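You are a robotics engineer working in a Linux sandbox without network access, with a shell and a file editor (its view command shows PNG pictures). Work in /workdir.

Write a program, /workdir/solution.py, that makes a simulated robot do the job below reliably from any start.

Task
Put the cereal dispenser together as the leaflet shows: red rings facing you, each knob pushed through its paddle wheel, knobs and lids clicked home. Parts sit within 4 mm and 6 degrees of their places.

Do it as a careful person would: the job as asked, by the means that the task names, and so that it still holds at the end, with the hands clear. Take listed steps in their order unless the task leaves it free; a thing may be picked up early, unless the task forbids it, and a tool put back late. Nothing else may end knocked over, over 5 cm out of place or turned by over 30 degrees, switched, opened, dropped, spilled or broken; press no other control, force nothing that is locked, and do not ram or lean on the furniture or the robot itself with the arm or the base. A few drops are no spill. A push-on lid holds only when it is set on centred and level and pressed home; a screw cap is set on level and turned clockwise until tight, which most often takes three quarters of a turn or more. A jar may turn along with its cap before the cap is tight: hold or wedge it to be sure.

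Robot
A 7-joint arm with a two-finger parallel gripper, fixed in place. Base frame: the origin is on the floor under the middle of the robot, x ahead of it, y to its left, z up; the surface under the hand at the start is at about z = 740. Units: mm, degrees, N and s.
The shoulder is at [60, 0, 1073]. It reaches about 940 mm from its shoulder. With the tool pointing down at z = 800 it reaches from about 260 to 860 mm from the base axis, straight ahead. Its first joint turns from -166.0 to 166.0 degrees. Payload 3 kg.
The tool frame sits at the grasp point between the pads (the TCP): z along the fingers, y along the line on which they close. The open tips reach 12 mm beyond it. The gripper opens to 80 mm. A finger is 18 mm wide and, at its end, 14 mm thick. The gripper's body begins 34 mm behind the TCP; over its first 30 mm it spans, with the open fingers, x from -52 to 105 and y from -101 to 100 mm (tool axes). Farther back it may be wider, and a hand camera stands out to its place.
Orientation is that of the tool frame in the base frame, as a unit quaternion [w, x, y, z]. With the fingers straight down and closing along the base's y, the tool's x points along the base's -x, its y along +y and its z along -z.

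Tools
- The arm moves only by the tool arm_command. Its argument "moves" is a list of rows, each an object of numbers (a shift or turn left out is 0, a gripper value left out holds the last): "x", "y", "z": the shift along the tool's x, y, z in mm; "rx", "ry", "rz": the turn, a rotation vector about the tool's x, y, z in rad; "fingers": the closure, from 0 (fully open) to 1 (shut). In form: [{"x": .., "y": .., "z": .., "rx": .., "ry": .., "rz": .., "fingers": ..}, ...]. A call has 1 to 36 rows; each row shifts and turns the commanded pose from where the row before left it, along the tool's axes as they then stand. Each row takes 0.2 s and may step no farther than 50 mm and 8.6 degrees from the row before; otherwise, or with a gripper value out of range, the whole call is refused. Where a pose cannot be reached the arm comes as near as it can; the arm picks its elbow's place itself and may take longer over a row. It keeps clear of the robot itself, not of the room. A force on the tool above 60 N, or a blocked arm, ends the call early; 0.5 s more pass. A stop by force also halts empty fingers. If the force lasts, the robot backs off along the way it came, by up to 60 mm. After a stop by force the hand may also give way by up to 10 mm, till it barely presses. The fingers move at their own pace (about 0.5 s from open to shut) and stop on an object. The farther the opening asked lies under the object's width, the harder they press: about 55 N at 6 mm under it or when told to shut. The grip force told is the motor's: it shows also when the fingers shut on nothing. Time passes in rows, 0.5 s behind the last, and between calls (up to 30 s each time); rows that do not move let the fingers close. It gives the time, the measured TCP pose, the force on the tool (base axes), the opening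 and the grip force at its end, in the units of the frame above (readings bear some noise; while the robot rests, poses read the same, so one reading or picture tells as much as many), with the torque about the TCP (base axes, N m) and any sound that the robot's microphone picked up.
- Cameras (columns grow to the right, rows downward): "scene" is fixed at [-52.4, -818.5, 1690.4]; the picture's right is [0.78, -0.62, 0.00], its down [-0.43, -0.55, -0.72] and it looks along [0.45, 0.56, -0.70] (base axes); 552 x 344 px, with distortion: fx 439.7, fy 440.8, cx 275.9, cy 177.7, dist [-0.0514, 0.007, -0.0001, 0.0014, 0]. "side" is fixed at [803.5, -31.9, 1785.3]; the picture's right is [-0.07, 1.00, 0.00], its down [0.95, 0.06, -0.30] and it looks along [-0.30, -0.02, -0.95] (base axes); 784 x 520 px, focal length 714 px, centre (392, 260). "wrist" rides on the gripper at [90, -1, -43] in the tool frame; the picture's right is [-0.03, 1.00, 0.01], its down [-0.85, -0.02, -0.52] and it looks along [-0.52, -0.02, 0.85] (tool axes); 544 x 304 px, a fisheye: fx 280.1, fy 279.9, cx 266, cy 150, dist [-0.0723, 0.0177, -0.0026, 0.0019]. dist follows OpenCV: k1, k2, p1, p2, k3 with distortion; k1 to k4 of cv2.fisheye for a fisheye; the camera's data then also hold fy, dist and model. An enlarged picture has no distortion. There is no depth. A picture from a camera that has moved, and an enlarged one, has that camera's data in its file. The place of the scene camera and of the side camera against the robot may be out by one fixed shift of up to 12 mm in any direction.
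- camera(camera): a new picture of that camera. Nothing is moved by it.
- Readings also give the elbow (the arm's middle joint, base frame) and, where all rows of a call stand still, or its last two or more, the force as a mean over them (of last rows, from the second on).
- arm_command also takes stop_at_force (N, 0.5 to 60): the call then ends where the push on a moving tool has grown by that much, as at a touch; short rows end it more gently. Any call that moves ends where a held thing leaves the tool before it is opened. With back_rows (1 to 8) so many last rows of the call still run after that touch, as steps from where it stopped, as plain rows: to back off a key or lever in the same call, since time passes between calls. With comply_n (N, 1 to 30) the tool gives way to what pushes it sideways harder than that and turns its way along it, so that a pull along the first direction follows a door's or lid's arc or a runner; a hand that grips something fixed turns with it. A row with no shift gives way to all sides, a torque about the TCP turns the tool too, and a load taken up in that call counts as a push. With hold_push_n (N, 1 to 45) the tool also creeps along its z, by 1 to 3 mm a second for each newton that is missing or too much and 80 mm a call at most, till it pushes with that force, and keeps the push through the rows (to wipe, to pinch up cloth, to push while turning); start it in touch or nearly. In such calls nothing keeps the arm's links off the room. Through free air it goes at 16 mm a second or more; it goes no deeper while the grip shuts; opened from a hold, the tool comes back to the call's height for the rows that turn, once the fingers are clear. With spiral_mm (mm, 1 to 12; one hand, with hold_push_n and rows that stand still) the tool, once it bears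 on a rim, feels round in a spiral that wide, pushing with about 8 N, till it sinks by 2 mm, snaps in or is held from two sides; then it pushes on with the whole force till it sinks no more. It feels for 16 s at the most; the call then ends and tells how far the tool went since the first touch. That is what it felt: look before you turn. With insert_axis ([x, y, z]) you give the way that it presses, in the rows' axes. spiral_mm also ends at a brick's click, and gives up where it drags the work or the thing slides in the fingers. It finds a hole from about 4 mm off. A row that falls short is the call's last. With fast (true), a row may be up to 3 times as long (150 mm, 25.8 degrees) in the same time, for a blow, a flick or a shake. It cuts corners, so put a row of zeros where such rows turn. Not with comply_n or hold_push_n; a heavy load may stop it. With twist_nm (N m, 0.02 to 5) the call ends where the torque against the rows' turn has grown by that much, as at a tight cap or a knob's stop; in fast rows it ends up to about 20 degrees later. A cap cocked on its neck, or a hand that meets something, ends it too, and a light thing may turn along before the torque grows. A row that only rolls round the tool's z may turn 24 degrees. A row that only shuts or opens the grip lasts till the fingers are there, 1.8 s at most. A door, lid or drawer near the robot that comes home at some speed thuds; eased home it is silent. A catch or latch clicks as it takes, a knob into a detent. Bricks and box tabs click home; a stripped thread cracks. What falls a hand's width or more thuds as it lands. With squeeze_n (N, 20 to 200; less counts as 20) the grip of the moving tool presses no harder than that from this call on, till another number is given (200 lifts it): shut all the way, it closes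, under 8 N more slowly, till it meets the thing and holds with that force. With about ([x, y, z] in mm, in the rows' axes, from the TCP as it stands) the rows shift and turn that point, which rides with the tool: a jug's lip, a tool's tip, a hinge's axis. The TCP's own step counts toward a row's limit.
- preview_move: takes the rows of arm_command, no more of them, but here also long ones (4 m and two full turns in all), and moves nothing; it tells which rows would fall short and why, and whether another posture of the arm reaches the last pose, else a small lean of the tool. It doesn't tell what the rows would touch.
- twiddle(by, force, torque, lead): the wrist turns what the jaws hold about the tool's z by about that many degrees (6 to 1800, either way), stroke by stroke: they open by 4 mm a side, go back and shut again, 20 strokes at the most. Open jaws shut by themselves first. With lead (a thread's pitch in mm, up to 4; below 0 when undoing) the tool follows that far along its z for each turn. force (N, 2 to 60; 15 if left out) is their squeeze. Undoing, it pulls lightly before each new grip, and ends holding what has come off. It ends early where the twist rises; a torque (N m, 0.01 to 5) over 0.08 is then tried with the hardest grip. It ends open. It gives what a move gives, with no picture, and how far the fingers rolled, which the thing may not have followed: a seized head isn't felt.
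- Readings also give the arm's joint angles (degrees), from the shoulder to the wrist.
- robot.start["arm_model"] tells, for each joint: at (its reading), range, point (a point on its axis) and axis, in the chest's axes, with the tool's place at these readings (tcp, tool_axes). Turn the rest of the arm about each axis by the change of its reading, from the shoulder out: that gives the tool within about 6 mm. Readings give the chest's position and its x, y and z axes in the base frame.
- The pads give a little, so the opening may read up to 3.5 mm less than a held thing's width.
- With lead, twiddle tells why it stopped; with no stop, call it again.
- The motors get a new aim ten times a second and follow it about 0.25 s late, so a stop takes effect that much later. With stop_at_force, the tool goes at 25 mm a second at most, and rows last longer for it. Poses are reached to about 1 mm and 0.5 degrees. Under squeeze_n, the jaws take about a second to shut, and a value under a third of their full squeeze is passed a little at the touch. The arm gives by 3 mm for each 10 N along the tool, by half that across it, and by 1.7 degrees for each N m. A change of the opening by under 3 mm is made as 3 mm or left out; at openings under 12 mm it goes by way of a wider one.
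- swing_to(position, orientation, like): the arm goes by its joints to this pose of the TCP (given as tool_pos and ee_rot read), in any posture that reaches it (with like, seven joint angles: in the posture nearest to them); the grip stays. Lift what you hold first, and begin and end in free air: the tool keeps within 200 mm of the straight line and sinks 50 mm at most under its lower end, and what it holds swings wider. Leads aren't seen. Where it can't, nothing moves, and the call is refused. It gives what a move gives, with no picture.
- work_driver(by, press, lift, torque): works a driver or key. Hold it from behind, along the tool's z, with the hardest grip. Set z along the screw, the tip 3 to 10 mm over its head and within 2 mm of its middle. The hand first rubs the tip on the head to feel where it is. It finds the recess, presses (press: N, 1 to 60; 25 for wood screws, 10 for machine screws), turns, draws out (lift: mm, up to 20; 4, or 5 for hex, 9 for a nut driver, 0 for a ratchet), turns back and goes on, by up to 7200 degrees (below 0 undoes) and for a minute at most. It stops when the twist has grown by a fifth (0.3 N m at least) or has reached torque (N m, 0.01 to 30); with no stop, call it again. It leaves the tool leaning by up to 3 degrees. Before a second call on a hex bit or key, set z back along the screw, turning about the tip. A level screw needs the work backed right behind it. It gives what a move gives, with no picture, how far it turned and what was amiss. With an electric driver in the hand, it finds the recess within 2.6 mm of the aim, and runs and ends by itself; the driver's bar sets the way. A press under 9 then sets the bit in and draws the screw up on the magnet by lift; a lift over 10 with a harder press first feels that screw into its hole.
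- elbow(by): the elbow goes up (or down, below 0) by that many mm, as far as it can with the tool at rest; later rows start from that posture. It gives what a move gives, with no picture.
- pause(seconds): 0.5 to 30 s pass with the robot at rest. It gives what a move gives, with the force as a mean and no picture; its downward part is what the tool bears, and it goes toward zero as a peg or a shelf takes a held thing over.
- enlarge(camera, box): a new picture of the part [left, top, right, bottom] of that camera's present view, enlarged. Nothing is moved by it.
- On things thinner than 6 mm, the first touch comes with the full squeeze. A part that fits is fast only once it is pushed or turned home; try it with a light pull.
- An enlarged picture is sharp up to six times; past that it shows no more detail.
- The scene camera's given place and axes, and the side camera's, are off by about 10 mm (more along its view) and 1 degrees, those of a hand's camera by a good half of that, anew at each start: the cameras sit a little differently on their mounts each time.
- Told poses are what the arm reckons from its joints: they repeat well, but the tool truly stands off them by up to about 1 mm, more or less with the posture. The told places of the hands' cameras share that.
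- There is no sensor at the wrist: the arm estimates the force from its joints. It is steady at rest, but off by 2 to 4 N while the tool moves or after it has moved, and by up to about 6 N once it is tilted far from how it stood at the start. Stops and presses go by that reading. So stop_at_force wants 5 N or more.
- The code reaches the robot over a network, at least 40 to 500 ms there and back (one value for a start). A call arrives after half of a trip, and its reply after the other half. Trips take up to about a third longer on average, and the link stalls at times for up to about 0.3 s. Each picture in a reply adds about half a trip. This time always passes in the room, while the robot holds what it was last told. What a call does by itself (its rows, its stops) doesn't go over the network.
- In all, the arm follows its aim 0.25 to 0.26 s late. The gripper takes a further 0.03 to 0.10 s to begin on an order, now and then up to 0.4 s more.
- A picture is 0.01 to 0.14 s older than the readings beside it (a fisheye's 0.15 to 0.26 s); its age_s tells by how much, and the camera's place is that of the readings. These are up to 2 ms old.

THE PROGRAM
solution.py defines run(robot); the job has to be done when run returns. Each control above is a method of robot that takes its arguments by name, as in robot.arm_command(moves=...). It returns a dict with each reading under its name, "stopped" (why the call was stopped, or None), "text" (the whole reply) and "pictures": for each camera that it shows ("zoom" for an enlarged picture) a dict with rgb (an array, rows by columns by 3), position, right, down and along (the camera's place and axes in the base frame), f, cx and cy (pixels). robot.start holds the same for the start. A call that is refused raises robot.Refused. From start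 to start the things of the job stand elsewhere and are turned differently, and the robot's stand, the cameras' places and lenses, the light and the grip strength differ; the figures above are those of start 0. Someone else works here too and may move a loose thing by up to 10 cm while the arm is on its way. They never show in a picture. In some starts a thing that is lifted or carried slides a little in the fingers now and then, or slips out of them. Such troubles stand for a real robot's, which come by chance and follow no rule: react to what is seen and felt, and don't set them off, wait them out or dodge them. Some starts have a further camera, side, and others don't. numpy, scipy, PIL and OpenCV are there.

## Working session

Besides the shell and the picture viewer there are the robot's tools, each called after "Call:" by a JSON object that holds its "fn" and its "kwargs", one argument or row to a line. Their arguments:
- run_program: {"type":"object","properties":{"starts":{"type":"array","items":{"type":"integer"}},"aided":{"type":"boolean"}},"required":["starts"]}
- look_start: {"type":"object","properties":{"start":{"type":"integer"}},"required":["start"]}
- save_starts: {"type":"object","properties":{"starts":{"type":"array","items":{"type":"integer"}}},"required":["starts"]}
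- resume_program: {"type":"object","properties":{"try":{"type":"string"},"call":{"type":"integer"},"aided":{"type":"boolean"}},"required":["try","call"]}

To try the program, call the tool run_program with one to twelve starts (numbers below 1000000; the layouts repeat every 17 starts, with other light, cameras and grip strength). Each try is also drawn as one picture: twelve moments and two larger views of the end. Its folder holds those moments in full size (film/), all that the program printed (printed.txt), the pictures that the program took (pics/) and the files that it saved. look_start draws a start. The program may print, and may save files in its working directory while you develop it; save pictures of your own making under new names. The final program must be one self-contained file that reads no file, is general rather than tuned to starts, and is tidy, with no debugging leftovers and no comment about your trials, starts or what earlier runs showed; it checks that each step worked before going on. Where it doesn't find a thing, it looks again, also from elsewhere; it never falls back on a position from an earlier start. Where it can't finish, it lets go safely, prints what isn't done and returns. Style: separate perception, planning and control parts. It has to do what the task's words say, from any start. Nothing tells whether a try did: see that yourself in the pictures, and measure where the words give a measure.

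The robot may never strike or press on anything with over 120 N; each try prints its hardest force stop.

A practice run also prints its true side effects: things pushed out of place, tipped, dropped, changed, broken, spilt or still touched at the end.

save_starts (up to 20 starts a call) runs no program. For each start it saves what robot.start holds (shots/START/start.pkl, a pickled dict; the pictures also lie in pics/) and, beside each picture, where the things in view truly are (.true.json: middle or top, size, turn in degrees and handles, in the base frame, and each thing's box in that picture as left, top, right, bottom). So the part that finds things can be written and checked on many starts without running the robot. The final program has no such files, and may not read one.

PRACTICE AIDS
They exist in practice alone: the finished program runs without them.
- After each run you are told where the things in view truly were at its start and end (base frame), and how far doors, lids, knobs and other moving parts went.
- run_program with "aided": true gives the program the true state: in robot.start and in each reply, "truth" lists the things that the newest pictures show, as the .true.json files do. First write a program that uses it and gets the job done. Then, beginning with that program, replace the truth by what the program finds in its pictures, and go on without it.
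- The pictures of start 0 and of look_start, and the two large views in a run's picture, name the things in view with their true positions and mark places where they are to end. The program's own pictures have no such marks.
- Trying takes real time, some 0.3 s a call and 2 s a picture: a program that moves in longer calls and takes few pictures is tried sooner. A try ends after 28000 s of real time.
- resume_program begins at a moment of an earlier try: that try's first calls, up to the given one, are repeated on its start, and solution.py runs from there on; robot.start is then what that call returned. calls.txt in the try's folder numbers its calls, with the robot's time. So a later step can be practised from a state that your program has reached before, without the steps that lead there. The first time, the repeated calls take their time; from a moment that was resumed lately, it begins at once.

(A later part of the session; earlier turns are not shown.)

```bash
cd /workdir && cat src/i_planner.py
```

```text
SURVEY_HEIGHT = 410  # of the camera over the table; the hand then passes over everything on it
BACK = shift(z=-40)  # from a grip to where the fingers are clear of the part
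HOVER = 45  # from that much higher still, the part is in the middle of the picture


@dataclass(eq=False)
class Grip:
    tool: np.ndarray  # the tool's pose in the part's frame
    width: float  # of the part between the pads
    opening: float  # of the fingers before and after
    drop: float  # how far over its seat the part is let go, where the fingers cannot follow it


def grips(kind, scale, for_fitting):
    """The ways to hold a part. There are more of them for only moving it about the table or turning it over."""
    def grip(spot, yaw, pitch, width, drop=0.0, play=11.0):
        return Grip(hand(scale * np.array(spot), yaw, pitch), scale * width, min(80, scale * width + play), drop)

    others = []
    if kind is STAND:  # by the bridge between its holes
        fitting = [grip((6, 0, 108), yaw, 0, 75) for yaw in (0, 180)]
    elif kind is TRAY:  # by a side wall, short of the shelf
        fitting = [grip((x, y, 18.5), 0, pitch, 2.7, play=20)
                   for y, (x, pitch) in product((-98.6, 98.6), ((-28, 10), (-38, 0), (-42, -8)))]
        others = [grip((0, y, 18.5), 0, -30, 2.7, play=20) for y in (-98.6, 98.6)]
    elif kind is CHUTE:  # across two walls
        fitting = [grip((0, 0, 49), 0, pitch, 56) for pitch in (0, 18, -18, 34, -36)]
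        others = [grip((side * x, 0, z), 0, side * pitch, 56) for side in (-1, 1)
                  for x, z, pitch in ((-12, 48, 30), (-12, 48, 60), (-12, 40, 90), (-16, 28, 118), (-16, 26, 152))]
        others.append(grip((0, 0, 25), 0, 180, 56))
    elif kind is WHEEL:  # by its two ends, or by the rim of one
        fitting = [grip((0, 0, 21), 90, 0, 46, drop=6)]
        fitting += [grip((x, 0, 1), 0, pitch, 45, drop=26 + abs(pitch) / 6)
                    for x, pitch in ((-19, 0), (-19, 18), (-19, 32), (19, -25))]
        others = [grip((-19, 0, 0), 0, pitch, 45) for pitch in (65, 90)]
    elif kind is KNOB:  # by the wing's ends, with the camera over the shaft
        height = 12.3 / scale - 7.8
        fitting = [grip((2, 0, height), 180, 0, 41.5)]
        others = [grip((x, 0, height + abs(pitch) / 15), yaw, pitch, width) for (x, width), (yaw, pitch) in
                  product(((2, 41.5), (33, 7.9)), ((0, 0), (0, -15), (0, -30), (180, 0)))]
    elif kind is HOPPER:  # by a wall, toward the corner over which the hand leans; else by its neck or skirt
        fitting = [grip((np.clip(-0.45 * pitch, -14, 14), y, min(125, 117 + abs(pitch) / 3)), 0, pitch, 2.9, play=14)
                   for y, pitch in product((-41.4, 41.4), (0, 13, -13, 24, -24, 35, -35, 45, -45))]
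        others = [grip((-20 * side, 0, 15 + pitch / 10), 0, side * pitch, 53)
                  for side, pitch in product((-1, 1), (65, 90, 115))]
        others += [grip((x, 0, 4), 0, pitch, 64.4) for x, pitch in ((0, 180), (-20, 140), (20, -125))]
    else:  # a lid, by its handle
        fitting = [grip((0, 0, 27 + abs(pitch) / 12), yaw, pitch, 22.4)
                   for yaw, pitch in product((0, 45), (0, 18, -20, -32))]
    return fitting if for_fitting else [replace(way, drop=0) for way in fitting] + others


def awkwardness(tool, joints):
    """How far the hand is from hanging straight down with its camera toward the robot, and the arm from plain."""
    yaw = wrap(bearing(tool[:3, 1]) - 90 - bearing(tool[:3, 3]))
    return (180 - lean(tool)) / 15 + abs(yaw) / 90 + (abs(joints[2]) + abs(joints[4])) / 20


class Planner:
    """Chooses grips, viewpoints and routes that the arm reaches and that keep clear of the work."""

    def __init__(self, reading, scene, vision):
        self.kinematics, self.scene, self.vision = Kinematics(reading), scene, vision
        self.tried = []  # tool poses that were used before, so that a second attempt differs from the first
        self.barred = []  # tool poses that the arm turned out not to reach
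        self.body = np.concatenate([lattice(low, high, 16) for low, high in (
            ((-26, -102, -110), (26, 102, -34)), ((-52, -45, -110), (33, 45, -34)), ((-32, -75, -110), (32, 75, -34)))])
        self.camera = np.r_[lattice((-18, -24, -30), (20, 24, 14), 16), lattice((-55, -20, -90), (20, 20, -30), 25)]

    def arm_balls(self, joints):
        """The tool's pose, and the middles and radii of balls that cover the hand, its camera and the forearm."""
        tool = self.kinematics.forward(joints)[0]
        middles, radii = self.kinematics.forearm(joints)
        points = carry(tool, np.r_[self.body, self.camera + self.vision.mount[:3, 3]])
        return tool, np.r_[points, middles], np.r_[np.zeros(len(points)), radii]

    def room(self, joints, opening, part, in_hand=None):
        """The least distance from the arm and its load to the work. The fingers are free to touch the part."""
        tool, middles, radii = self.arm_balls(joints)
        if in_hand is not None:
            load = self.scene.bulk(part.kind, tool @ in_hand)
            middles, radii = np.r_[middles, load], np.r_[radii, np.zeros(len(load))]
        fingers = [carry(tool @ place, FINGER_BULK.triangles[:, 0]) for place in finger_places(opening)]
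        return min(self.scene.distance(np.concatenate(fingers), part).min(),
                   (np.minimum(self.scene.distance(middles, part), middles[:, 2] - self.scene.table) - radii).min())

    def wall_room(self, joints):
        _, middles, radii = self.arm_balls(joints)
        return (self.scene.wall_gap(middles) - radii).min()

    def above(self, tool, height):
        """The pose that much higher and its joint angles, drawn toward the middle of the arm's reach if need be."""
        outward = unit(tool[:3, 3] * (1, 1, 0)) * np.sign(550 - norm(tool[:2, 3]))
        for drawn in (0, 25, 50, 90, 140):
            raised = pose(height * UP + min(drawn, height) * outward) @ tool
            joints = self.kinematics.posture(raised)
            if joints is not None and self.wall_room(joints) > 3:
                return raised, joints
        return None, None

    def cost(self, tool, grip, part):
        """What speaks against coming to this pose and leaving it again; infinite if that cannot be done."""
        if lean(tool) < 114 or abs(tool[2, 1]) > 0.42 or any(max(gap(tool, other)) < 12 for other in self.barred):
            return np.inf
        joints = self.kinematics.posture(tool)
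        if joints is None or abs(joints[2]) > 25:
            return np.inf
        room = min(self.room(joints, grip.opening, part), self.wall_room(joints) - 4)
        ways = map(self.kinematics.posture, (shift(z=HOVER) @ tool, tool @ BACK))
        if room < 1 or any(way is None or self.room(way, grip.opening, part) < 1 for way in ways):
            return np.inf
        if self.above(tool @ BACK, HOVER)[0] is None:
            return np.inf
        overhang = self.scene.overhang(self.arm_balls(joints)[1]).max()
        repeats = sum(max(gap(tool, other)) < 8 for other in self.tried)
        return awkwardness(tool, joints) + max(0, 16 - room) / 3 + max(0, overhang - 30) / 30 + 2 * repeats

    def takings(self, parts, for_fitting):
        """The ways to take up one of some like parts: the cost, the part, the grip and the spin that it is under."""
        kind = parts[0].kind
        ways = [(self.cost(part.pose @ spun @ grip.tool, grip, part), part, grip, spun)
                for part, grip, spun in product(parts, grips(kind, self.scene.scale, for_fitting), kind.spins)]
        return [way for way in ways if way[0] < np.inf]

    def plan(self, takings, goal, spins_after):
        """Which part to take to the goal, by which grip, and how it is then turned there; or None."""
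        plans, giving = [], {}
        for taking, part, grip, spun in takings:
            for spin in spins_after(spun):
                key = part, grip, id(spin)
                if key not in giving:
                    giving[key] = self.cost(shift(z=grip.drop) @ goal @ spin @ grip.tool, grip, part) + grip.drop / 8
                plans.append((taking + giving[key], part, replace(grip, tool=spun @ grip.tool), spin @ inv(spun)))
        cost, *plan = min(plans, key=itemgetter(0), default=[np.inf])
        return plan if cost < np.inf else None

    def plan_fitting(self, parts, seat):
        """A plan for one of some like parts. A chute has to stand, so that its ring is known, and keeps its front."""
        kind, takings = parts[0].kind, self.takings(parts, True)
        if kind is CHUTE:
            return self.plan([way for way in takings if lean(way[1].pose) < 45], seat, lambda spun: [spun])
        return self.plan(takings, seat, lambda _: [spin for spin in kind.spins if lean(spin) < 1])

    def moves(self, part, lies, spots):
        """Plans, each with its goal, for putting the part down in one of these lies at a free spot."""
        scene, takings = self.scene, self.takings([part], False) if lies else []
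        for lie, spot in product(lies, spots):
            for yaw in range(0, lie.symmetry, 45):
                goal = scene.laid(lie, spot, bearing(spot) - 25 - yaw)
                if lie.steady and scene.distance(scene.bulk(part.kind, goal), part).min() > 25:
                    if plan := self.plan(takings, goal, lambda _: part.kind.spins):
                        yield plan, goal

    def plan_making_room(self, wanted, seat):
        """A move that sets a fallen part up, or frees a hemmed-in one: it or a neighbour goes where another was."""
        def lies_from(part, as_it_is):
            return part.kind.lies[:part.kind.lies.index(scene.lie_of(part)[0]) + as_it_is]

        scene, fallback = self.scene, None
        gaps = {part: scene.distance_to(part, scene.bulk(wanted.kind, wanted.pose)).min() - (part is wanted)
                for part in scene.parts if part.side is None}
        for part in sorted((part for part in gaps if gaps[part] < 120), key=gaps.get):
            reach = norm(scene.spots[:, :2], axis=1)
            strain = abs(reach - 520) / 3 + 2 * np.maximum(420 - reach, 0)
            spots = scene.spots[np.argsort(strain - scene.distance(scene.spots, part))]
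            for plan, goal in self.moves(part, lies_from(part, True), spots[:6]):
                fallback = fallback or (plan, goal)
                origin, part.pose = part.pose, goal
                helps = (self.plan_fitting([wanted], seat)
                         or any(self.moves(wanted, lies_from(wanted, False), spots[:2])))
                part.pose = origin
                if helps:
                    return plan, goal
        if not fallback:
            raise Setback(f"the {wanted.kind.name} cannot be reached")
        return fallback

    def is_free(self, tool, opening):
        joints = self.kinematics.posture(tool)
        if joints is None or self.wall_room(joints) < 25:
            return False
        return self.room(joints, opening, self.scene.held, self.scene.in_hand) > 25

    def viewpoint(self, point, yaw, slant, height):
        """A pose with the camera at that height over the table, looking at the point along yaw and slanted."""
        mount, outward = self.vision.mount, bearing(point)
        tilt = np.degrees(np.arctan2(-mount[0, 2], mount[2, 2]))
        easy_slant = np.degrees(np.arctan2(norm(point[:2]) - 420, height))
        for easing, rise in product(np.linspace(0, 1, 9), (0, 60, 120)):
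            tool = hand((0, 0, 0), yaw + easing * wrap(outward - yaw), slant + easing * (easy_slant - slant) - tilt)
            camera = tool @ mount
            distance = (point[2] - self.scene.table - height - rise) / camera[2, 2]
            tool[:3, 3] = point - carry(camera, (0, 0, distance))
            if norm((tool @ mount)[:2, 3]) > 295 and self.is_free(tool, 80):
                return tool
        return None

    def view_past_load(self, target, tool, opening):
        """A pose near the given one, turned the same way, from which the held part hides little of the target."""
        scene, mount, rated = self.scene, self.vision.mount, []
        blockers = [(FINGER_BULK, inv(mount) @ place) for place in finger_places(opening)]
        blockers.append((scene.held.kind.shape, scene.sized(inv(mount) @ scene.in_hand)))
        for offset in product(range(-70, 71, 35), range(-70, 71, 35), (55, 95, 135)):
            seen = scene.sized(inv(pose(offset) @ tool @ mount) @ target.pose)
            points, _ = Sight(self.vision.whole, target.kind.shape, None, blockers).visible(seen, 8)
            whole, _ = target.kind.shape.outline(inv(seen)[:3, 3], 8)
            rated.append((len(points) / len(whole) - norm(offset) / 500, pose(offset) @ tool))
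        for _, view in sorted(rated, key=itemgetter(0), reverse=True):
            if self.is_free(view, opening):
                return view
        raise Setback(f"the {target.kind.name} cannot be seen from anywhere")

    def inboard(self, tool, joints):
        """The pose and joint angles, drawn so far from the wall that the hand can swing and turn."""
        lacking = 200 - self.scene.wall_gap(tool[:3, 3])
        drawn = pose(-lacking * self.scene.wall[:3, 1]) @ tool
        posture = self.kinematics.posture(drawn) if lacking > 0 else None
        return (tool, joints) if posture is None else (drawn, posture)

    def room_between(self, one, other, opening):
        """The least distance to the work on the way from one posture to the other."""
        return min(self.room(joints, opening, self.scene.held, self.scene.in_hand) for joints in sweep(one, other, 3))

    def can_swing(self, one, other, opening, margin):
        return (min(map(self.wall_room, sweep(one, other, 3))) > margin - 7
                and self.room_between(one, other, opening) > margin)

    def unwinding(self, tool, joints, opening):
        """A higher pose and its plain posture, to which an arm with its elbow wound aside can swing; or None."""
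        margin = min(16, self.room(joints, opening, self.scene.held, self.scene.in_hand) - 3)
        for height, yaw in product((60, 130, 200, 280), (0, 35, -35, 70, -70, 120, -120, 180)):
            raised, posture = self.above(upright(tool[:3, 3], yaw) @ pose(axes=tool[:3, :3]), height)
            if raised is not None and abs(posture[2]) < 8 and self.can_swing(joints, posture, opening, max(margin, 2)):
                return raised, posture
        return None

    def route(self, start, joints, target, opening):
        """Four poses with their joint angles: above the start, before and after the swing, and above the target."""
        for height in min(start[2, 3], target[2, 3]) + np.arange(0, 480, 30):
            first = self.above(start, height - start[2, 3]) if height > start[2, 3] + 1 else (start, joints)
            last = self.above(target, max(0, height - target[2, 3]))
            if first[0] is None or last[0] is None:
                continue
            before, after = self.inboard(*first), self.inboard(*last)
            if (self.can_swing(before[1], after[1], opening, 22)
                    and self.room_between(first[1], before[1], opening) > 22
                    and self.room_between(after[1], last[1], opening) > 22):
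                return first, before, after, last
        raise Setback("there is no free way for the arm")
```

```bash
cd /workdir && cat src/k_arm.py src/l_handler.py
```

```text
# ======================================================================================================
# Control
# ======================================================================================================

class Setback(Exception):
    """A step did not go as planned."""


class OutOfReach(Setback):
    """The arm cannot do what was planned; nothing has been touched."""


def rows_between(start, end, pace):
    """The rows of a straight move, by pace mm a row."""
    step = step_between(start, end)
    count = max(1, int(np.ceil(max(norm(step[:3]) / pace, norm(step[3:]) / min(8.0, pace)))))
    rows = []
    for done in range(count):
        way = nudge(step * done / count)[:3, :3].T @ step[:3]
        row = np.r_[way, np.radians(step[3:])] / count
        rows.append(dict(zip(("x", "y", "z", "rx", "ry", "rz"), row.tolist())))
    return rows


class Arm:
    """Moves the tool to poses in the base frame. It tracks the commanded pose, from which rows are counted."""

    def __init__(self, robot):
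        self.robot = robot
        self.clicked = False
        self._note(robot.start)
        self.aim = self.pose.copy()

    def _note(self, reply):
        axes = Rotation.from_quat(np.roll(reply["ee_rot"], -1)).as_matrix()
        self.pose = pose(reply["tool_pos"], axes)
        self.joints = np.array(reply["joint angles"])
        self.force = np.array(reply["contact_force"])
        self.opening = reply["width"]
        self.clicked |= any(sound in reply["text"] for sound in ("snap", "click"))
        self.rested = False
        return not reply["stopped"]

    def reaches(self, stops):
        """Whether straight moves through these poses are within reach. Nothing is moved."""
        rows = [row for leg in zip([self.aim, *stops], stops) for row in rows_between(*leg, 15)]
        return "fall short" not in self.robot.preview_move(moves=rows)["text"]

    def move(self, target, pace=30.0, **options):
        """Goes straight to the pose, by pace mm a row. Tells whether it got there without being stopped."""
        rows = rows_between(self.aim, target, pace)
        arrived = all(self._note(self.robot.arm_command(moves=rows[first:first + 36], **options))
                      for first in range(0, len(rows), 36))
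        distance, angle = gap(self.pose, target)
        on_course = arrived and distance < 3 + 0.6 * norm(self.force) and angle < 5
        self.aim = target.copy() if on_course and "comply_n" not in options else self.pose.copy()
        return arrived and distance < 15 + 0.5 * norm(self.force)

    def swing(self, target, joints):
        """Goes to the pose by the joints, into the given posture."""
        quaternion = np.roll(Rotation.from_matrix(target[:3, :3]).as_quat(), 1)
        arrived = self._note(self.robot.swing_to(position=target[:3, 3].tolist(), orientation=quaternion.tolist(),
                                                 like=joints.tolist()))
        self.aim = target.copy() if arrived else self.pose.copy()
        return arrived

    def feel_in(self, direction, force):
        """Feels for a seat in a spiral while pushing along the direction."""
        axis = (self.aim[:3, :3].T @ direction).tolist()
        self._note(self.robot.arm_command(moves=[{"z": 0}] * 4, hold_push_n=force, spiral_mm=4, insert_axis=axis))
        self.aim = self.pose.copy()

    def set_fingers(self, opening, **options):
        closure = float(np.clip(1 - opening / 80, 0, 1))
        self._note(self.robot.arm_command(moves=[{"fingers": closure}], **options))

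    def rest(self):
        """Lets the arm settle, so that pictures and forces are those of the pose that it tells."""
        if not self.rested:
            self._note(self.robot.pause(seconds=0.5))
            self.rested = True


class Handler:
    """Takes the hand along planned routes and handles parts, checking each move by sight and touch."""

    def __init__(self, arm, scene, vision, planner):
        self.arm, self.scene, self.vision, self.planner = arm, scene, vision, planner
        self.grip = None  # by which the held part was taken
        self.origin = None  # where it stood

    def go(self, target, pace=30.0, **options):
        """A straight move through free air."""
        if max(gap(self.arm.aim, target)) > 0.05:
            self.expect(self.arm.move(target, pace, **options), "the arm was stopped on its way")

    def creep(self, target):
        """A straight move close to the work, which a touch ends."""
        self.go(target, pace=5, stop_at_force=8)

    def back_off(self):
        """Lifts the held part, or draws the empty fingers back. A folded arm that meets its base leans away from it."""
        arm = self.arm
        target = shift(z=HOVER) @ arm.aim if self.scene.held else arm.aim @ BACK
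        arrived = arm.move(target, pace=15)
        if gap(arm.pose, target)[0] > 8 and arm.joints[3] > 160:
            pivot = upright(arm.aim[:3, 3], bearing(arm.aim[:3, 3]))
            arm.move(pivot @ turn("y", 25) @ inv(pivot) @ arm.aim, pace=4)
            arrived = arm.move(shift(z=HOVER) @ arm.aim, pace=15)
        self.expect(arrived, "the arm was stopped on its way")

    def swing(self, target, joints):
        """A move by the joints through free air; in short stages if the arm finds no way in one."""
        arm = self.arm
        try:
            self.expect(arm.swing(target, joints), "the arm was stopped on its way")
        except arm.robot.Refused:
            for stage in sweep(arm.joints, joints, 20)[1:]:
                with suppress(arm.robot.Refused):
                    self.expect(arm.swing(self.planner.kinematics.forward(stage)[0], stage), "the arm was stopped")
            self.go(target)

    def travel(self, target):
        """Goes up, across and down. Straight moves may wind the elbow aside, so the swing is checked from there."""
        arm, planner = self.arm, self.planner
        for _ in range(12):
            first, before, after, last = planner.route(arm.aim, arm.joints, target, arm.opening)
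            winds_on = abs(arm.joints[2]) > 20 and before[0] is not arm.aim
            if winds_on and (way := planner.unwinding(arm.aim, arm.joints, arm.opening)):
                self.swing(*way)
            else:
                self.go(first[0])
                self.go(before[0])
            if planner.can_swing(arm.joints, after[1], arm.opening, 16):
                break
        else:
            raise Setback("there is no free way for the arm")
        self.swing(*after)
        self.go(last[0], stop_at_force=12)
        self.go(target, stop_at_force=12)

    def hover(self, tool, height=HOVER):
        raised, _ = self.planner.above(tool, height)
        self.expect(raised is not None, "the arm does not reach there")
        self.travel(raised)

    def look_at(self, point, yaw=0.0, slant=24.0, height=SURVEY_HEIGHT):
        """Points the camera at a place, turned by yaw from looking outward. Tells whether it could."""
        view = self.planner.viewpoint(point, bearing(point) + yaw, slant, height)
        if view is not None:
            self.travel(view)
        return view is not None

    def check_hold(self):
        scene, part = self.scene, self.scene.held
        if part and self.arm.opening < self.grip.width / 2:
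            part.pose = self.arm.pose @ scene.in_hand
            scene.held = scene.in_hand = None
            scene.let_fall(part)
            raise Setback(f"the {part.kind.name} slipped out of the fingers")

    def expect(self, condition, otherwise):
        self.check_hold()
        if not condition:
            raise Setback(otherwise)

    def check_reach(self, tool, approach):
        """Asks the arm whether it gets down to the pose and up again. If not, that pose is not planned again."""
        if not self.arm.reaches([approach, tool, shift(z=HOVER) @ tool]):
            self.planner.barred.append(tool)
            raise OutOfReach("the arm does not reach there")

    def sight(self, part):
        seen = self.vision.track_held() if part is self.scene.held else self.vision.track(part, FINE)
        self.expect(seen, f"the {part.kind.name} is not where it was")

    def pick(self, part, grip):
        arm, scene = self.arm, self.scene
        self.planner.tried.append(part.pose @ grip.tool)
        arm.set_fingers(80)
        self.hover(part.pose @ grip.tool @ BACK)
        self.sight(part)
        self.check_reach(part.pose @ grip.tool, part.pose @ grip.tool @ BACK)
        arm.set_fingers(grip.opening)
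        self.creep(part.pose @ grip.tool @ BACK)
        self.sight(part)
        arm.move(part.pose @ grip.tool, pace=3, stop_at_force=8)
        short = step_between(arm.pose, part.pose @ grip.tool)[:3]
        self.grip, self.origin = grip, part.pose
        if norm(short) < 4:
            arm.set_fingers(0)
        least, most = max(grip.width / 2, 0.96 * grip.width - 3.5), 1.04 * grip.width + 1.6
        if norm(short) >= 4 or not least < arm.opening < most:
            raise Setback(f"the fingers missed the {part.kind.name}")
        scene.held, scene.in_hand = part, pose(short * (1, 0, 1)) @ inv(grip.tool)
        self.back_off()

    def bring(self, side, turned):
        """Carries the held part over its seat and looks at the part that takes it. Gives the pose of the seat."""
        scene, part = self.scene, self.scene.held
        host, tool = scene.host(part.kind, side), scene.seat(part.kind, side) @ turned @ inv(scene.in_hand)
        self.travel(self.planner.view_past_load(host, tool, self.arm.opening))
        self.sight(host)
        self.sight(part)
        return scene.seat(part.kind, side) @ turned

    def hold_at(self, place):
        """Takes the held part to that pose, and makes sure by sight that it is there."""
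        scene = self.scene
        self.creep(place @ inv(scene.in_hand))
        self.sight(scene.held)
        self.creep(place @ inv(scene.in_hand))

    def lower(self, goal, depth):
        """Lines the held part up over a seat of that depth and sets it in."""
        height = (self.arm.aim @ self.scene.in_hand)[2, 3] - goal[2, 3]
        self.creep(shift(z=max(height - 20, depth + 25)) @ goal @ inv(self.scene.in_hand))
        self.hold_at(shift(z=depth + 8) @ goal)
        self.set_in(goal, 3.5)

    def set_in(self, goal, tolerance):
        """Takes the held part down to its seat, giving way to the rim, and feels for the seat if it stops short."""
        arm, part, tool = self.arm, self.scene.held, goal @ inv(self.scene.in_hand)
        lag = 0.6 * (arm.aim[:2, 3] - arm.pose[:2, 3])  # the share of the arm's error that lasts through a move
        self.go(shift(*lag, -2) @ arm.aim)
        arm.move(shift(*lag, 0 if self.grip.drop else -5) @ tool, pace=3, stop_at_force=12, comply_n=3)
        self.check_hold()
        if arm.pose[2, 3] > tool[2, 3] + tolerance:
            arm.feel_in(-UP, 12)
        self.expect(arm.pose[2, 3] < tool[2, 3] + tolerance, f"the {part.kind.name} does not go into its seat")

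    def press_home(self, direction, forces):
        """Pushes the held part along the direction, harder each time, until it clicks. Tells whether it did."""
        arm = self.arm
        for force in forces:
            if not arm.clicked:
                arm.move(pose((3 + 0.45 * (force + arm.force @ direction)) * direction) @ arm.aim, pace=2,
                         stop_at_force=max(6, force + arm.force @ direction))
                self.check_hold()
        arm.move(arm.pose, pace=4)
        return arm.clicked

    def tap_home(self, direction):
        """Pushes briskly, so that work which slides under a slow push is backed by its own mass."""
        arm = self.arm
        for run_up, beyond in ((12, 5), (20, 8), (25, 10)):
            if not arm.clicked:
                touching = arm.aim
                self.go(pose(-run_up * direction) @ touching, pace=4)
                arm.move(pose(beyond * direction) @ touching, pace=45)
                self.check_hold()
                arm.move(arm.pose, pace=4)
        return arm.clicked

    def release(self):
        scene = self.scene
        scene.held.pose = self.arm.pose @ scene.in_hand
        scene.held = scene.in_hand = None
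        self.arm.set_fingers(self.grip.opening)

    def put_down(self, goal):
        """Sets the held part on the table. A hand that is still over that place goes straight down."""
        arm, scene, part, planned = self.arm, self.scene, self.scene.held, goal @ self.grip.tool
        self.planner.tried.append(planned)
        if max(gap(arm.aim, shift(z=arm.aim[2, 3] - planned[2, 3]) @ planned)) > 5:
            self.hover(planned, 60)
        if goal is not self.origin:
            self.check_reach(planned, shift(z=30) @ planned)
        self.vision.track_held()
        tool = goal @ inv(scene.in_hand)
        self.creep(shift(z=30) @ tool)
        arm.move(shift(z=-6) @ tool, pace=3, stop_at_force=8 + max(0, -arm.force[2]))
        self.check_hold()
        self.release()
        part.pose = goal
        self.back_off()

    def set_down_here(self):
        """Lowers the held part onto whatever is under it, and lets go."""
        arm = self.arm
        arm.move(shift(z=self.scene.table - arm.aim[2, 3]) @ arm.aim, pace=5, stop_at_force=8 + max(0, -arm.force[2]))
        self.release()
        self.back_off()

    def empty_hand(self):
        """Puts back what the hand holds, and takes it up from the work."""
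        if not self.scene.held and self.grip and self.arm.opening < self.grip.opening - 3:
            self.arm.set_fingers(self.grip.opening)
        with suppress(Setback):
            self.back_off()
        if self.scene.held:
            self.put_down(self.origin)
        raised, _ = self.planner.above(self.arm.aim, max(0, self.scene.table + 260 - self.arm.aim[2, 3]))
        if raised is not None:
            self.arm.move(raised, pace=15)
```

```bash
cd /workdir && cat src/m_job.py; cat build.sh; cat dev/sum.sh
```

```text
# ======================================================================================================
# The job
# ======================================================================================================

PATIENCE = 7  # setbacks at one step after which the job is given up


class Job:
    def __init__(self, robot):
        self.arm, self.scene = Arm(robot), Scene()
        self.vision = Vision(robot, self.arm, self.scene)
        self.planner = Planner(robot.start, self.scene, self.vision)
        self.handler = Handler(self.arm, self.scene, self.vision, self.planner)
        self.troubles = Setback, robot.Refused
        self.stand = None

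    # ------------------------------------------------------------------------------------------ finding

    def survey(self, spots, yaw=0.0):
        """Whole pictures of these spots on the table."""
        self.arm.set_fingers(14)
        return [self.vision.snap() for x, y in spots if self.handler.look_at(np.array([x, y, self.scene.table]), yaw)]

    def survey_along_wall(self):
        """Whole pictures from close to the wall, from where a pale part beside it shows against the table."""
        wall = self.scene.wall
        spots = carry(wall, [(inv(wall)[0, 3] + ahead, -150, 0) for ahead in (520, 700, 880)])
        return [self.vision.snap() for spot in spots if self.handler.look_at(spot, heading(wall) - bearing(spot))]

    def find_stand(self):
        for reach in (520, 640, 420):
            pictures = self.survey([(reach, y) for y in (-180, 60, 300)])
            of_fingers = [self.vision.snap_fingers()]
            self.arm.set_fingers(60)
            of_fingers.append(self.vision.snap_fingers())
            self.arm.set_fingers(80)
            stand = Part(STAND, plan_matches(self.vision.views(pictures), STAND, STAND.lies[0], self.scene, 1)[0][1], 0)
            for yaw, slant, height in ((-55, 40, 290), (0, 42, 330), (75, 30, 320), (170, 22, 350)):
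                if self.handler.look_at(carry(stand.pose, (0, 0, 58)), yaw, slant, height):
                    pictures.append(self.vision.snap_part(stand))
            if self.vision.calibrate(stand, pictures, of_fingers):
                self.stand = stand
                self.scene.parts.append(stand)
                self.scene.bound([carry(stand.pose, circle(450, 0))])
                return
        raise Setback("the stand was not found")

    def find_stand_again(self):
        self.arm.set_fingers(80)
        if not any(self.handler.look_at(self.scene.middle(self.stand), yaw, 35) and self.vision.track_stand(self.stand)
                   for yaw in (0, 50, -50)):
            raise Setback("the stand was not found")

    def find_parts(self):
        """Looks for the loose parts where they were last, then searches the table until none is missing."""
        scene = self.scene
        known = [part for part in scene.parts if part.side is None]
        scene.parts = [part for part in scene.parts if part.side is not None]
        last_seen = [part.pose[:2, 3] for part in known if not self.adopt(replace(part))]
        spots = np.array([(150, 380), (0, 320), (-170, 300), (-170, 0), (-170, -260), (0, -240)])
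        for yaw, wider in ((0, 1.0), (30, 1.3), (-30, 0.7)):
            if not scene.missing():
                break
            pictures = self.survey([*last_seen, *self.stand.pose[:2, 3] + wider * spots], yaw)
            if len(scene.parts) == 1:
                scene.wall = table_end(self.vision.views(pictures), self.stand.pose[:3, 3])
            elif HOPPER in scene.missing():
                pictures += self.survey_along_wall()
            for kind in sorted(scene.missing(), key=lambda kind: -np.ptp(kind.bulk[:, 2])):
                for part in self.vision.candidates(kind, pictures, fallen=bool(known or yaw))[:5]:
                    self.adopt(part)
        scene.note_layout()
        if scene.missing():
            raise Setback("not found: " + ", ".join(kind.name for kind in scene.missing()))

    def adopt(self, part):
        """Adds a thing to the known parts if a closer look shows that it is a missing one. Tells whether it did."""
        scene = self.scene
        wanted = part.kind in scene.missing() and scene.may_hold(part.kind, scene.middle(part))
        if wanted and self.confirm(part) and scene.may_hold(part.kind, scene.middle(part)):
            scene.parts.append(part)
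        return part in scene.parts

    def confirm(self, part):
        """Looks at a loose part from two sides, and round a standing chute until its ring shows."""
        middle, top = self.scene.middle(part), self.scene.top(part) - self.scene.table
        looks = (self.vision.snap_part(part, 1.3) for yaw in (-55, 15, 100, -125, 170)
                 if self.handler.look_at(middle, yaw, 30, max(340, top + 220)))
        pictures = list(islice(looks, 2))
        if not (pictures and self.vision.identify(part, pictures)):
            return False
        if part.kind is CHUTE and lean(part.pose) < 45:
            return self.vision.face_ring(part, chain(pictures, looks))
        return True

    # ------------------------------------------------------------------------------------------ the steps

    def turn_stand(self):
        """Turns the stand's front toward the robot, above its neighbours and clear of what is behind it."""
        handler, stand = self.handler, self.stand
        plan = self.planner.plan_fitting([stand], stand.pose @ turn("z", 180))
        handler.expect(plan, "the stand cannot be reached")
        handler.pick(stand, plan[1])
        aloft = handler.origin @ shift(110, 0, 60)
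        for yaw in (0, 180):
            handler.travel(aloft @ turn("z", yaw) @ inv(self.scene.in_hand))
        handler.put_down(handler.origin @ turn("z", 180))
        self.find_stand_again()

    def fit_tray(self, side, turned):
        """Sets the tray between the rails, half way in, and slides it home with the open fingers."""
        arm, handler, scene, stand = self.arm, self.handler, self.scene, self.stand
        handler.travel(stand.pose @ shift(-130, 0, 150) @ turned @ handler.grip.tool)
        handler.sight(stand)
        goal = scene.seat(TRAY, side) @ shift(-50 * scene.scale) @ turned
        back = pose(-70 * stand.pose[:3, 0])
        handler.creep(shift(z=34) @ back @ goal @ inv(scene.in_hand))
        handler.creep(shift(z=34) @ goal @ inv(scene.in_hand))
        handler.set_in(goal, 7)
        handler.release()
        handler.go(shift(z=30) @ pose(-15 * stand.pose[:3, 0]) @ arm.aim)
        arm.set_fingers(80)
        pusher = stand.pose @ hand((-64 * scene.scale - 11, 0, 16 * scene.scale + 18), 0, 20)
        handler.go(shift(z=25) @ back @ pusher)
        handler.creep(back @ pusher)
        arm.move(pose(2 * stand.pose[:3, 0]) @ pusher, pace=4, stop_at_force=7)
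        handler.go(pose(-30 * stand.pose[:3, 0] + 20 * UP) @ pusher)

    def fit_chute(self, side, turned):
        self.handler.lower(self.handler.bring(side, turned), 20)
        self.handler.release()

    def fit_wheel(self, side, turned):
        """A wheel that is let go high up may wedge, so it is evened down with a finger on each end."""
        arm, handler, scene = self.arm, self.handler, self.scene
        drop = handler.grip.drop
        handler.lower(shift(z=drop) @ handler.bring(side, turned), 37 - drop)
        handler.go(shift(z=1) @ arm.aim)
        handler.release()
        if drop > 10:
            handler.back_off()
            arm.set_fingers(32 * scene.scale)
            pusher = scene.seat(WHEEL, side) @ hand((0, 0, 22.5 * scene.scale + 9), 90)
            handler.hover(pusher)
            arm.move(pusher, pace=3, stop_at_force=8)

    def fit_knob(self, side, turned):
        arm, handler, scene = self.arm, self.handler, self.scene
        goal = handler.bring(side, turned)
        ahead, length = goal[:3, 0], 50.4 * scene.scale
        handler.go(goal @ shift(-length - 20, 0, 45) @ inv(scene.in_hand))
        handler.hold_at(goal @ shift(-length - 12))
        outside, tool = arm.aim, goal @ inv(scene.in_hand)

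        def left():
            return (tool[:3, 3] - arm.pose[:3, 3]) @ ahead

        arm.clicked = False
        for _ in range(3):
            arm.move(pose(left() * ahead) @ arm.aim, pace=2, stop_at_force=6)
            handler.check_hold()
            if left() < 6:
                break
            arm.feel_in(ahead, 6)
        if left() > 6 or not (handler.press_home(ahead, [11]) or handler.tap_home(ahead)):
            handler.go(pose((outside[:3, 3] - arm.aim[:3, 3]) @ ahead * ahead) @ arm.aim, pace=4)
            raise Setback("the knob does not click home")
        handler.release()

    def fit_hopper(self, side, turned):
        self.handler.lower(self.handler.bring(side, turned), 8)
        self.handler.release()

    def fit_lid(self, side, turned):
        handler = self.handler
        goal = handler.bring(side, turned)
        self.arm.clicked = False
        handler.lower(shift(z=2) @ goal, 7)
        handler.expect(handler.press_home(-UP, (20, 35, 50)), "the lid does not click home")
        handler.release()

    def fetch(self, kind, seat):
        """Takes up a part for that seat, after setting it up or making room. Gives how it will be turned there."""
        handler, loose = self.handler, self.scene.of_kind(kind, [None])
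        for _ in range(8):
            try:
                if plan := self.planner.plan_fitting(loose, seat):
                    handler.pick(*plan[:2])
                    return plan[2]
                (part, grip, turned), spot = self.planner.plan_making_room(loose[0], seat)
                handler.pick(part, grip)
            except OutOfReach:
                continue
            handler.put_down(spot @ turned)
            self.arm.set_fingers(80)
            handler.expect(self.confirm(part), f"the {part.kind.name} is not where it was put")
        raise Setback(f"the {kind.name} cannot be reached")

    def sits(self, part):
        """Looks from up to three sides whether a part is in its seat."""
        middle, height = self.scene.middle(part), self.scene.top(part) - self.scene.table + 220
        return any(self.handler.look_at(middle, yaw, 20, height) and self.vision.is_seated(part)
                   for yaw in (0, 60, -60))

    def install(self, kind, side):
        handler, scene = self.handler, self.scene
        clicks = kind in (KNOB, LID)
        for part, spin in product(scene.of_kind(kind, [None]), kind.spins[:1] if kind is CHUTE else kind.spins):
            if not clicks and max(gap(part.pose @ spin, scene.seat(kind, side))) < 3:
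                part.pose, part.side = scene.seat(kind, side), side
                return
        turned = self.fetch(kind, scene.seat(kind, side) @ shift(-50 * (kind is TRAY)))
        part = scene.held
        {TRAY: self.fit_tray, CHUTE: self.fit_chute, WHEEL: self.fit_wheel, KNOB: self.fit_knob,
         HOPPER: self.fit_hopper, LID: self.fit_lid}[kind](side, turned)
        part.pose, part.side = scene.seat(kind, side), side
        handler.back_off()
        handler.hover(self.arm.aim)
        self.arm.set_fingers(80)
        if not (clicks or self.vision.is_seated(part) or self.sits(part)):
            part.side = None
            raise Setback(f"the {kind.name} is not in its place")

    # ------------------------------------------------------------------------------------------ the whole

    def still_to_do(self):
        sides = {STAND: [0], TRAY: [0], KNOB: [1, -1], LID: [1, -1]}
        return [(kind, side) for kind in KINDS for side in sides.get(kind, [-1, 1])
                if not self.scene.of_kind(kind, [side])]

    def take_stock(self):
        """Finds the stand and the parts. A hopper that is no longer on its chute counts as loose again."""
        self.find_stand_again() if self.stand else self.find_stand()
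        for hopper in self.scene.of_kind(HOPPER, [-1, 1]):
            if not self.scene.of_kind(LID, [hopper.side]) and not self.sits(hopper):
                hopper.side = None
        self.find_parts()

    def assemble(self):
        """Takes the leaflet's steps. After a setback it empties the hand, looks at everything again and goes on."""
        setbacks = Counter()
        while self.still_to_do() and max(setbacks.values(), default=0) < PATIENCE:
            try:
                if setbacks:
                    self.handler.empty_hand()
                self.take_stock()
                if self.stand.pose[:2, 0] @ self.stand.pose[:2, 3] < 0:
                    self.turn_stand()
                for kind, side in self.still_to_do():
                    self.install(kind, side)
            except self.troubles as trouble:
                print(f"Setback: {trouble}.")
                setbacks[len(self.still_to_do())] += 1

    def finish(self):
        """Lets go, takes the hand clear of the work, and tells what is not done."""
        with suppress(*self.troubles):
            self.handler.empty_hand()
        with suppress(*self.troubles):
            if self.scene.held:
                self.handler.set_down_here()
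            self.handler.travel(hand((380, 0, self.scene.table + 430)))
        left = [kind.name + ("", " (left)", " (right)")[side] for kind, side in self.still_to_do()]
        print("Not done: " + ", ".join(left) + "." if left else "The dispenser is put together.")


def run(robot):
    job = Job(robot)
    try:
        job.assemble()
    finally:
        job.finish()
#!/bin/sh
cd /workdir
if [ "$1" = final ]; then cat src/*.py > solution.py; else cat src/*.py dev/tail.py $1 > solution.py; fi
python -c "import solution" && wc -l solution.py
#!/bin/bash
# sum.sh RUNPREFIX
for d in /workdir/runs/$1*; do echo "-- $(basename $d) snaps $(grep -c 'heard: snap' $d/log.txt) thuds $(grep -c 'thud' $d/log.txt) last: $(grep '^==' $d/log.txt | tail -1) $(grep '^cpu' $d/log.txt | cut -c1-7)"; grep -n '^!!\|Error' $d/log.txt | sed 's/!! SETBACK //' | cut -c1-110 | head -${2:-6}; done
```

```bash
cd /workdir && ls runs | tail -14; dev/sum.sh 040 4; cat dev/tail.py; cat dev/lib.py
```

```text
038_start102
039_start102
039_start117
039_start40
040_start119
040_start120
040_start121
040_start123
040_start124
040_start128
040_start130
040_start131
040_start134
040_start135
-- 040_start119 snaps 3 thuds 1 last: == lid -1 cpu 214
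78:pick/sight the crumb tray is not where it was
171:pick/sight the chute is not where it was
529:travel/check_hold the lid slipped out of the fingers
641:take_stock/find_parts not found: lid
-- 040_start120 snaps 2 thuds 0 last: == hopper 1 cpu 117
288:swing/check_hold the hopper slipped out of the fingers
339:install/fetch the hopper cannot be reached
360:install/fetch the hopper cannot be reached
381:install/fetch the hopper cannot be reached
-- 040_start121 snaps 0 thuds 0 last: == crumb tray 0 cpu 569
80:pick/sight the crumb tray is not where it was
303:install/fetch the crumb tray cannot be reached
527:install/fetch the crumb tray cannot be reached
751:install/fetch the crumb tray cannot be reached
-- 040_start123 snaps 4 thuds 0 last: == lid -1 cpu 83.
281:pick/sight the hopper is not where it was
-- 040_start124 snaps 4 thuds 0 last: == lid -1 cpu 87.
265:bring/sight the wing knob is not where it was
-- 040_start128 snaps 4 thuds 0 last: == lid -1 cpu 68.
-- 040_start130 snaps 4 thuds 0 last: == lid -1 cpu 79.
-- 040_start131 snaps 4 thuds 1 last: == lid -1 cpu 84.
339:back_off/check_hold the lid slipped out of the fingers
400:travel/check_hold the lid slipped out of the fingers
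-- 040_start134 snaps 4 thuds 0 last: == lid -1 cpu 102
73:pick/sight the stand is not where it was
-- 040_start135 snaps 4 thuds 0 last: == lid -1 cpu 69.


# ---- development logging (not part of the final program)
import pickle, time, traceback, sys
np.set_printoptions(precision=1, suppress=True, linewidth=200)
_L=[]; _PICS=[]; _JOB=[None]
def _log(*a): _L.append(' '.join(str(x) for x in a))
def _where():
    f=sys._getframe(2); n=[]
    while f:
        if isinstance(f.f_locals.get('self'),(Job,Handler)) and f.f_code.co_name not in('assemble','go','expect','<listcomp>','<genexpr>','_inst'): n.append(f.f_code.co_name)
        f=f.f_back
    return '/'.join(n[:2][::-1])
class _Robot:
    def __init__(s,r): s.r=r; s.start=r.start; s.Refused=r.Refused; s.n=0; s.q=None; s.truth=None
    def __getattr__(s,name):
        def call(**k):
            try: r=getattr(s.r,name)(**k); s.n+=1
            except s.Refused as e:
                _log('!! REFUSED',name,{a:np.round(b,2) for a,b in k.items() if a!='moves'},e,'from',s.q); raise
            s.q=r.get('joint angles',s.q)
            if r.get('pictures'): s.truth=r.get('truth')
            if name=='preview_move' and 'short' in r['text']: _log('   preview',r['text'][:150])
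            if 'tool_pos' in r:
                extra=[l for l in r['text'].split('\n') if l and not l.startswith(('time','tool_pos','ee_rot','contact_f','torque','width','finger_f','joint','elbow','chest','mean','stops so'))]
                if name!='pause' or extra or norm(r['contact_force'])>5:
                    _log(f"  {s.n} t{r['time']:.0f} {_where()} {name[:5]}",' '.join(f'{a[:4]}{b:.0f}' for a,b in k.items() if a not in('moves','position','orientation','like','seconds','insert_axis')),r['tool_pos'],'F',r['contact_force'],'w',r['width'],(f'q3={s.q[2]:.0f}' if abs(s.q[2])>15 else ''),' | '.join(e[:75] for e in extra))
            return r
        return call
_measure=Vision.measure
def _m(self,part,pictures,spread,frame=None):
    sup,found=_measure(self,part,pictures,spread,frame)
    if len(pictures)<=2 and not (sys._getframe(1).f_code.co_name=='track_held' and spread is GRIPPED and len(sys._getframe(1).f_locals['fits'])<12) and sys._getframe(1).f_code.co_name not in('track_stand','identify','candidates'):
      for p in pictures:
        cam=p.tool@self.mount; im=p.rgb[...,::-1].copy()
        for P,col in ((part.pose,(0,0,255)),(found,(0,255,255))):
            pl=self.scene.sized(inv(cam)@P); pts,_=Sight(p,part.kind.shape,None,self.scene.in_the_way(part,cam)).visible(pl,8*norm(pl[:3,3])/p.focal)
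            for u in p.project(carry(pl,pts)): cv2.circle(im,tuple(np.rint(u*16).astype(int).tolist()),12,col,-1,cv2.LINE_AA,4)
        i=len(_PICS); fr=part.pose if frame is None else frame
        cv2.putText(im,f'{i} {part.kind.name} {sup:.2f}',(5,20),0,.7,(0,255,255),2); cv2.imwrite(f'o{i:03d}.jpg',im)
        sc=self.scene
        _PICS.append(dict(data={k:v for k,v in p.data.items() if k!='rgb'},png=cv2.imencode('.png',p.rgb)[1],tool=p.tool,fingers=p.fingers,mount=self.mount,kind=part.kind.name,pose=part.pose,found=found,spread=spread,frame=frame,sup=sup,where=_where(),scale=sc.scale,table=sc.table,others=[(o.kind.name,o.pose,o.side) for o in sc.parts if o is not part],truth=self.robot.truth,held=part is sc.held))
      _log(f'    o{i} {part.kind.name}{"*" if part is sc.held else ""} sup {sup:.2f}',step_between(fr,found@inv(p.tool@sc.in_hand if part is sc.held else part.pose)@fr),'at',found[:3,3],f'{heading(found):.1f}')
    return sup,found
Vision.measure=_m
_identify=Vision.identify
def _id(self,part,pictures):
    before=part.pose; ok=_identify(self,part,pictures); lie,fr=self.scene.lie_of(part)
    if pictures: self.measure(part,pictures,(.01,.01,0,0,0,0)); _PICS[-1]['before']=before
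    _log('   id',part.kind.name,ok,'lie',part.kind.lies.index(lie),f'lean {lean(fr):.0f} floor {fr[2,3]-self.scene.table:.0f}'); return ok
Vision.identify=_id
_install=Job.install
def _inst(self,kind,side):
    _log('==',kind.name,side)
    return _install(self,kind,side)
Job.install=_inst
_te=table_end
def table_end(v,m):
    F=_te(v,m); _log('wall',round(heading(F),1),'robot',round(-inv(F)[1,3])); return F
_init=Setback.__init__
def _si(self,*a):
    _init(self,*a); _log('!! SETBACK',_where(),a[0])
    global PATIENCE
    if sum('not found' in l for l in _L)>=2: PATIENCE=0
Setback.__init__=_si
_run=run
def run(robot):
    t=time.process_time()
    try: _run(_Robot(robot))
    except Exception: _log(traceback.format_exc()); print(traceback.format_exc()[-90:])
    finally:
        _log('cpu',time.process_time()-t); open('log.txt','w').write('\n'.join(_L)+'\n')
        w=robot.start['pictures']['wrist']; pickle.dump(dict(pics=_PICS,whole=w),open('fits.pkl','wb'))
import glob,pickle,time,sys
for f in sorted(glob.glob('/workdir/src/*.py')): exec(compile(open(f).read(),f,'exec'))
np.set_printoptions(precision=2,suppress=True,linewidth=200)
NAMES={'dispenser stand':STAND,'crumb tray':TRAY,'chute':CHUTE,'paddle wheel':WHEEL,'wing knob':KNOB,'clear hopper':HOPPER,'square lid':LID}
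def load(n): return pickle.load(open(glob.glob(f'/workdir/runs/00[89]_start{n}/log.pkl')[0],'rb'))
def true_scene(truth):
    sc=Scene(); st=[t for t in truth if t['name']=='dispenser stand'][0]
    sc.table=st['foot_top_z'][0]; sc.scale=st['size'][0]/250
    for t in truth:
        k=NAMES.get(t['name'])
        if not k: continue
        P=upright([*t['centre'][:2],sc.table+k.lies[0].place[2,3]*sc.scale],t['yaw']+90)
        if k is KNOB: P=P@shift(-29.5*sc.scale)
        sc.parts.append(Part(k,P))
    return sc
def overlay(im,sight,values,col=(0,255,255),k=1):
    p,_=sight.visible(sight.place(values),1.5)
    for u in sight.picture.project(carry(sight.place(values),p)):
        cv2.circle(im,tuple(np.rint(((u+.5)*k-.5)*16).astype(int)),8,col,-1,cv2.LINE_AA,4)
    return im
BYNAME={k.name:k for k in KINDS}
def replay(run,idx=None,sel=lambda r:True):
    """yields (i, record, vision, part, picture)"""
    d=pickle.load(open(f'/workdir/runs/{run}/fits.pkl','rb')); whole=Picture(d['whole'])
    for i,r in enumerate(d['pics']):
        if (idx is not None and i not in idx) or not sel(r): continue
        data=dict(r['data'],rgb=cv2.imdecode(r['png'],1)); p=Picture(data,None if data.get('model')=='fisheye' else whole); p.tool=r['tool']; p.fingers=r['fingers']
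        for pl in p.fingers: p.cover(FINGER_BULK,inv(r['mount'])@pl)
        v=Vision.__new__(Vision); v.mount=r['mount']; v.whole=whole; v.scene=sc=Scene(); sc.scale=r['scale']; sc.table=r['table']
        part=Part(BYNAME[r['kind']],r['pose'],0 if r['kind']=='stand' else None); sc.parts=[Part(BYNAME[n],P,s) for n,P,s in r['others']]+[part]
        yield i,r,v,part,p
def draw(v,part,p,poses):
    cam=p.tool@v.mount; im=p.rgb[...,::-1].copy()
    for P,col in zip(poses,((0,255,255),(0,0,255),(255,255,0))):
        pl=v.scene.sized(inv(cam)@P); pts,_=Sight(p,part.kind.shape,None,v.scene.in_the_way(part,cam)).visible(pl,8*norm(pl[:3,3])/p.focal)
        for u in p.project(carry(pl,pts)): cv2.circle(im,tuple(np.rint(u*16).astype(int).tolist()),12,col,-1,cv2.LINE_AA,4)
    return im
def planner_for(sc,mount,n=0):
    v=Vision.__new__(Vision); v.mount=mount; v.scene=sc; st=pickle.load(open(f'/workdir/shots/{n}/start.pkl','rb')); v.whole=Picture(st['pictures']['wrist'])
    return Planner(st,sc,v)
def why(pl,T,g,part):
    sc=pl.scene; q=pl.kinematics.posture(T)
    if q is None: return 'noIK'
    if pl.above(T,HOVER)[0] is None: return 'noIKhover'
    m,r=pl.kinematics.forearm(q)
    sets=dict(body=(carry(T,pl.body[pl.body[:,0]>-35]),0),block=(carry(T,pl.body[pl.body[:,0]<-35]),0),cam=(carry(T,pl.camera+pl.vision.mount[:3,3]),0),arm=(m,r),fing=(np.concatenate([carry(T@p,FINGER_BULK.triangles[:,0]) for p in finger_places(g.opening)]),0))
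    o=[f'{n}-{p.kind.name[-5:]}' for n,(P,r) in sets.items() for p in sc.parts if p is not part and (sc.distance_to(p,P)-r).min()<2]
    o+=[n+'-table' for n in('body','block','cam') if sets[n][0][:,2].min()<sc.table+2]
    return '+'.join(o) or 'ok'
import json
def wholes(run,idx,v):
    out=[]; st=pickle.load(open(f'/workdir/runs/{run}/fits.pkl','rb')); r=st['pics'][0]
    told_mount=inv(r['tool'])@Picture(dict(r['data'],rgb=np.zeros((9,9,3)))).told
    for i in idx:
        f=f'/workdir/runs/{run}/pics/{i:03d}_wrist'; d=json.load(open(f+'.json')); d['rgb']=cv2.imread(f+'.png')[...,::-1]
        p=Picture(d); p.tool=p.told@inv(told_mount)
        for pl in finger_places(14): p.cover(FINGER_BULK,inv(v.mount)@pl)
        out.append(p)
    return out
```

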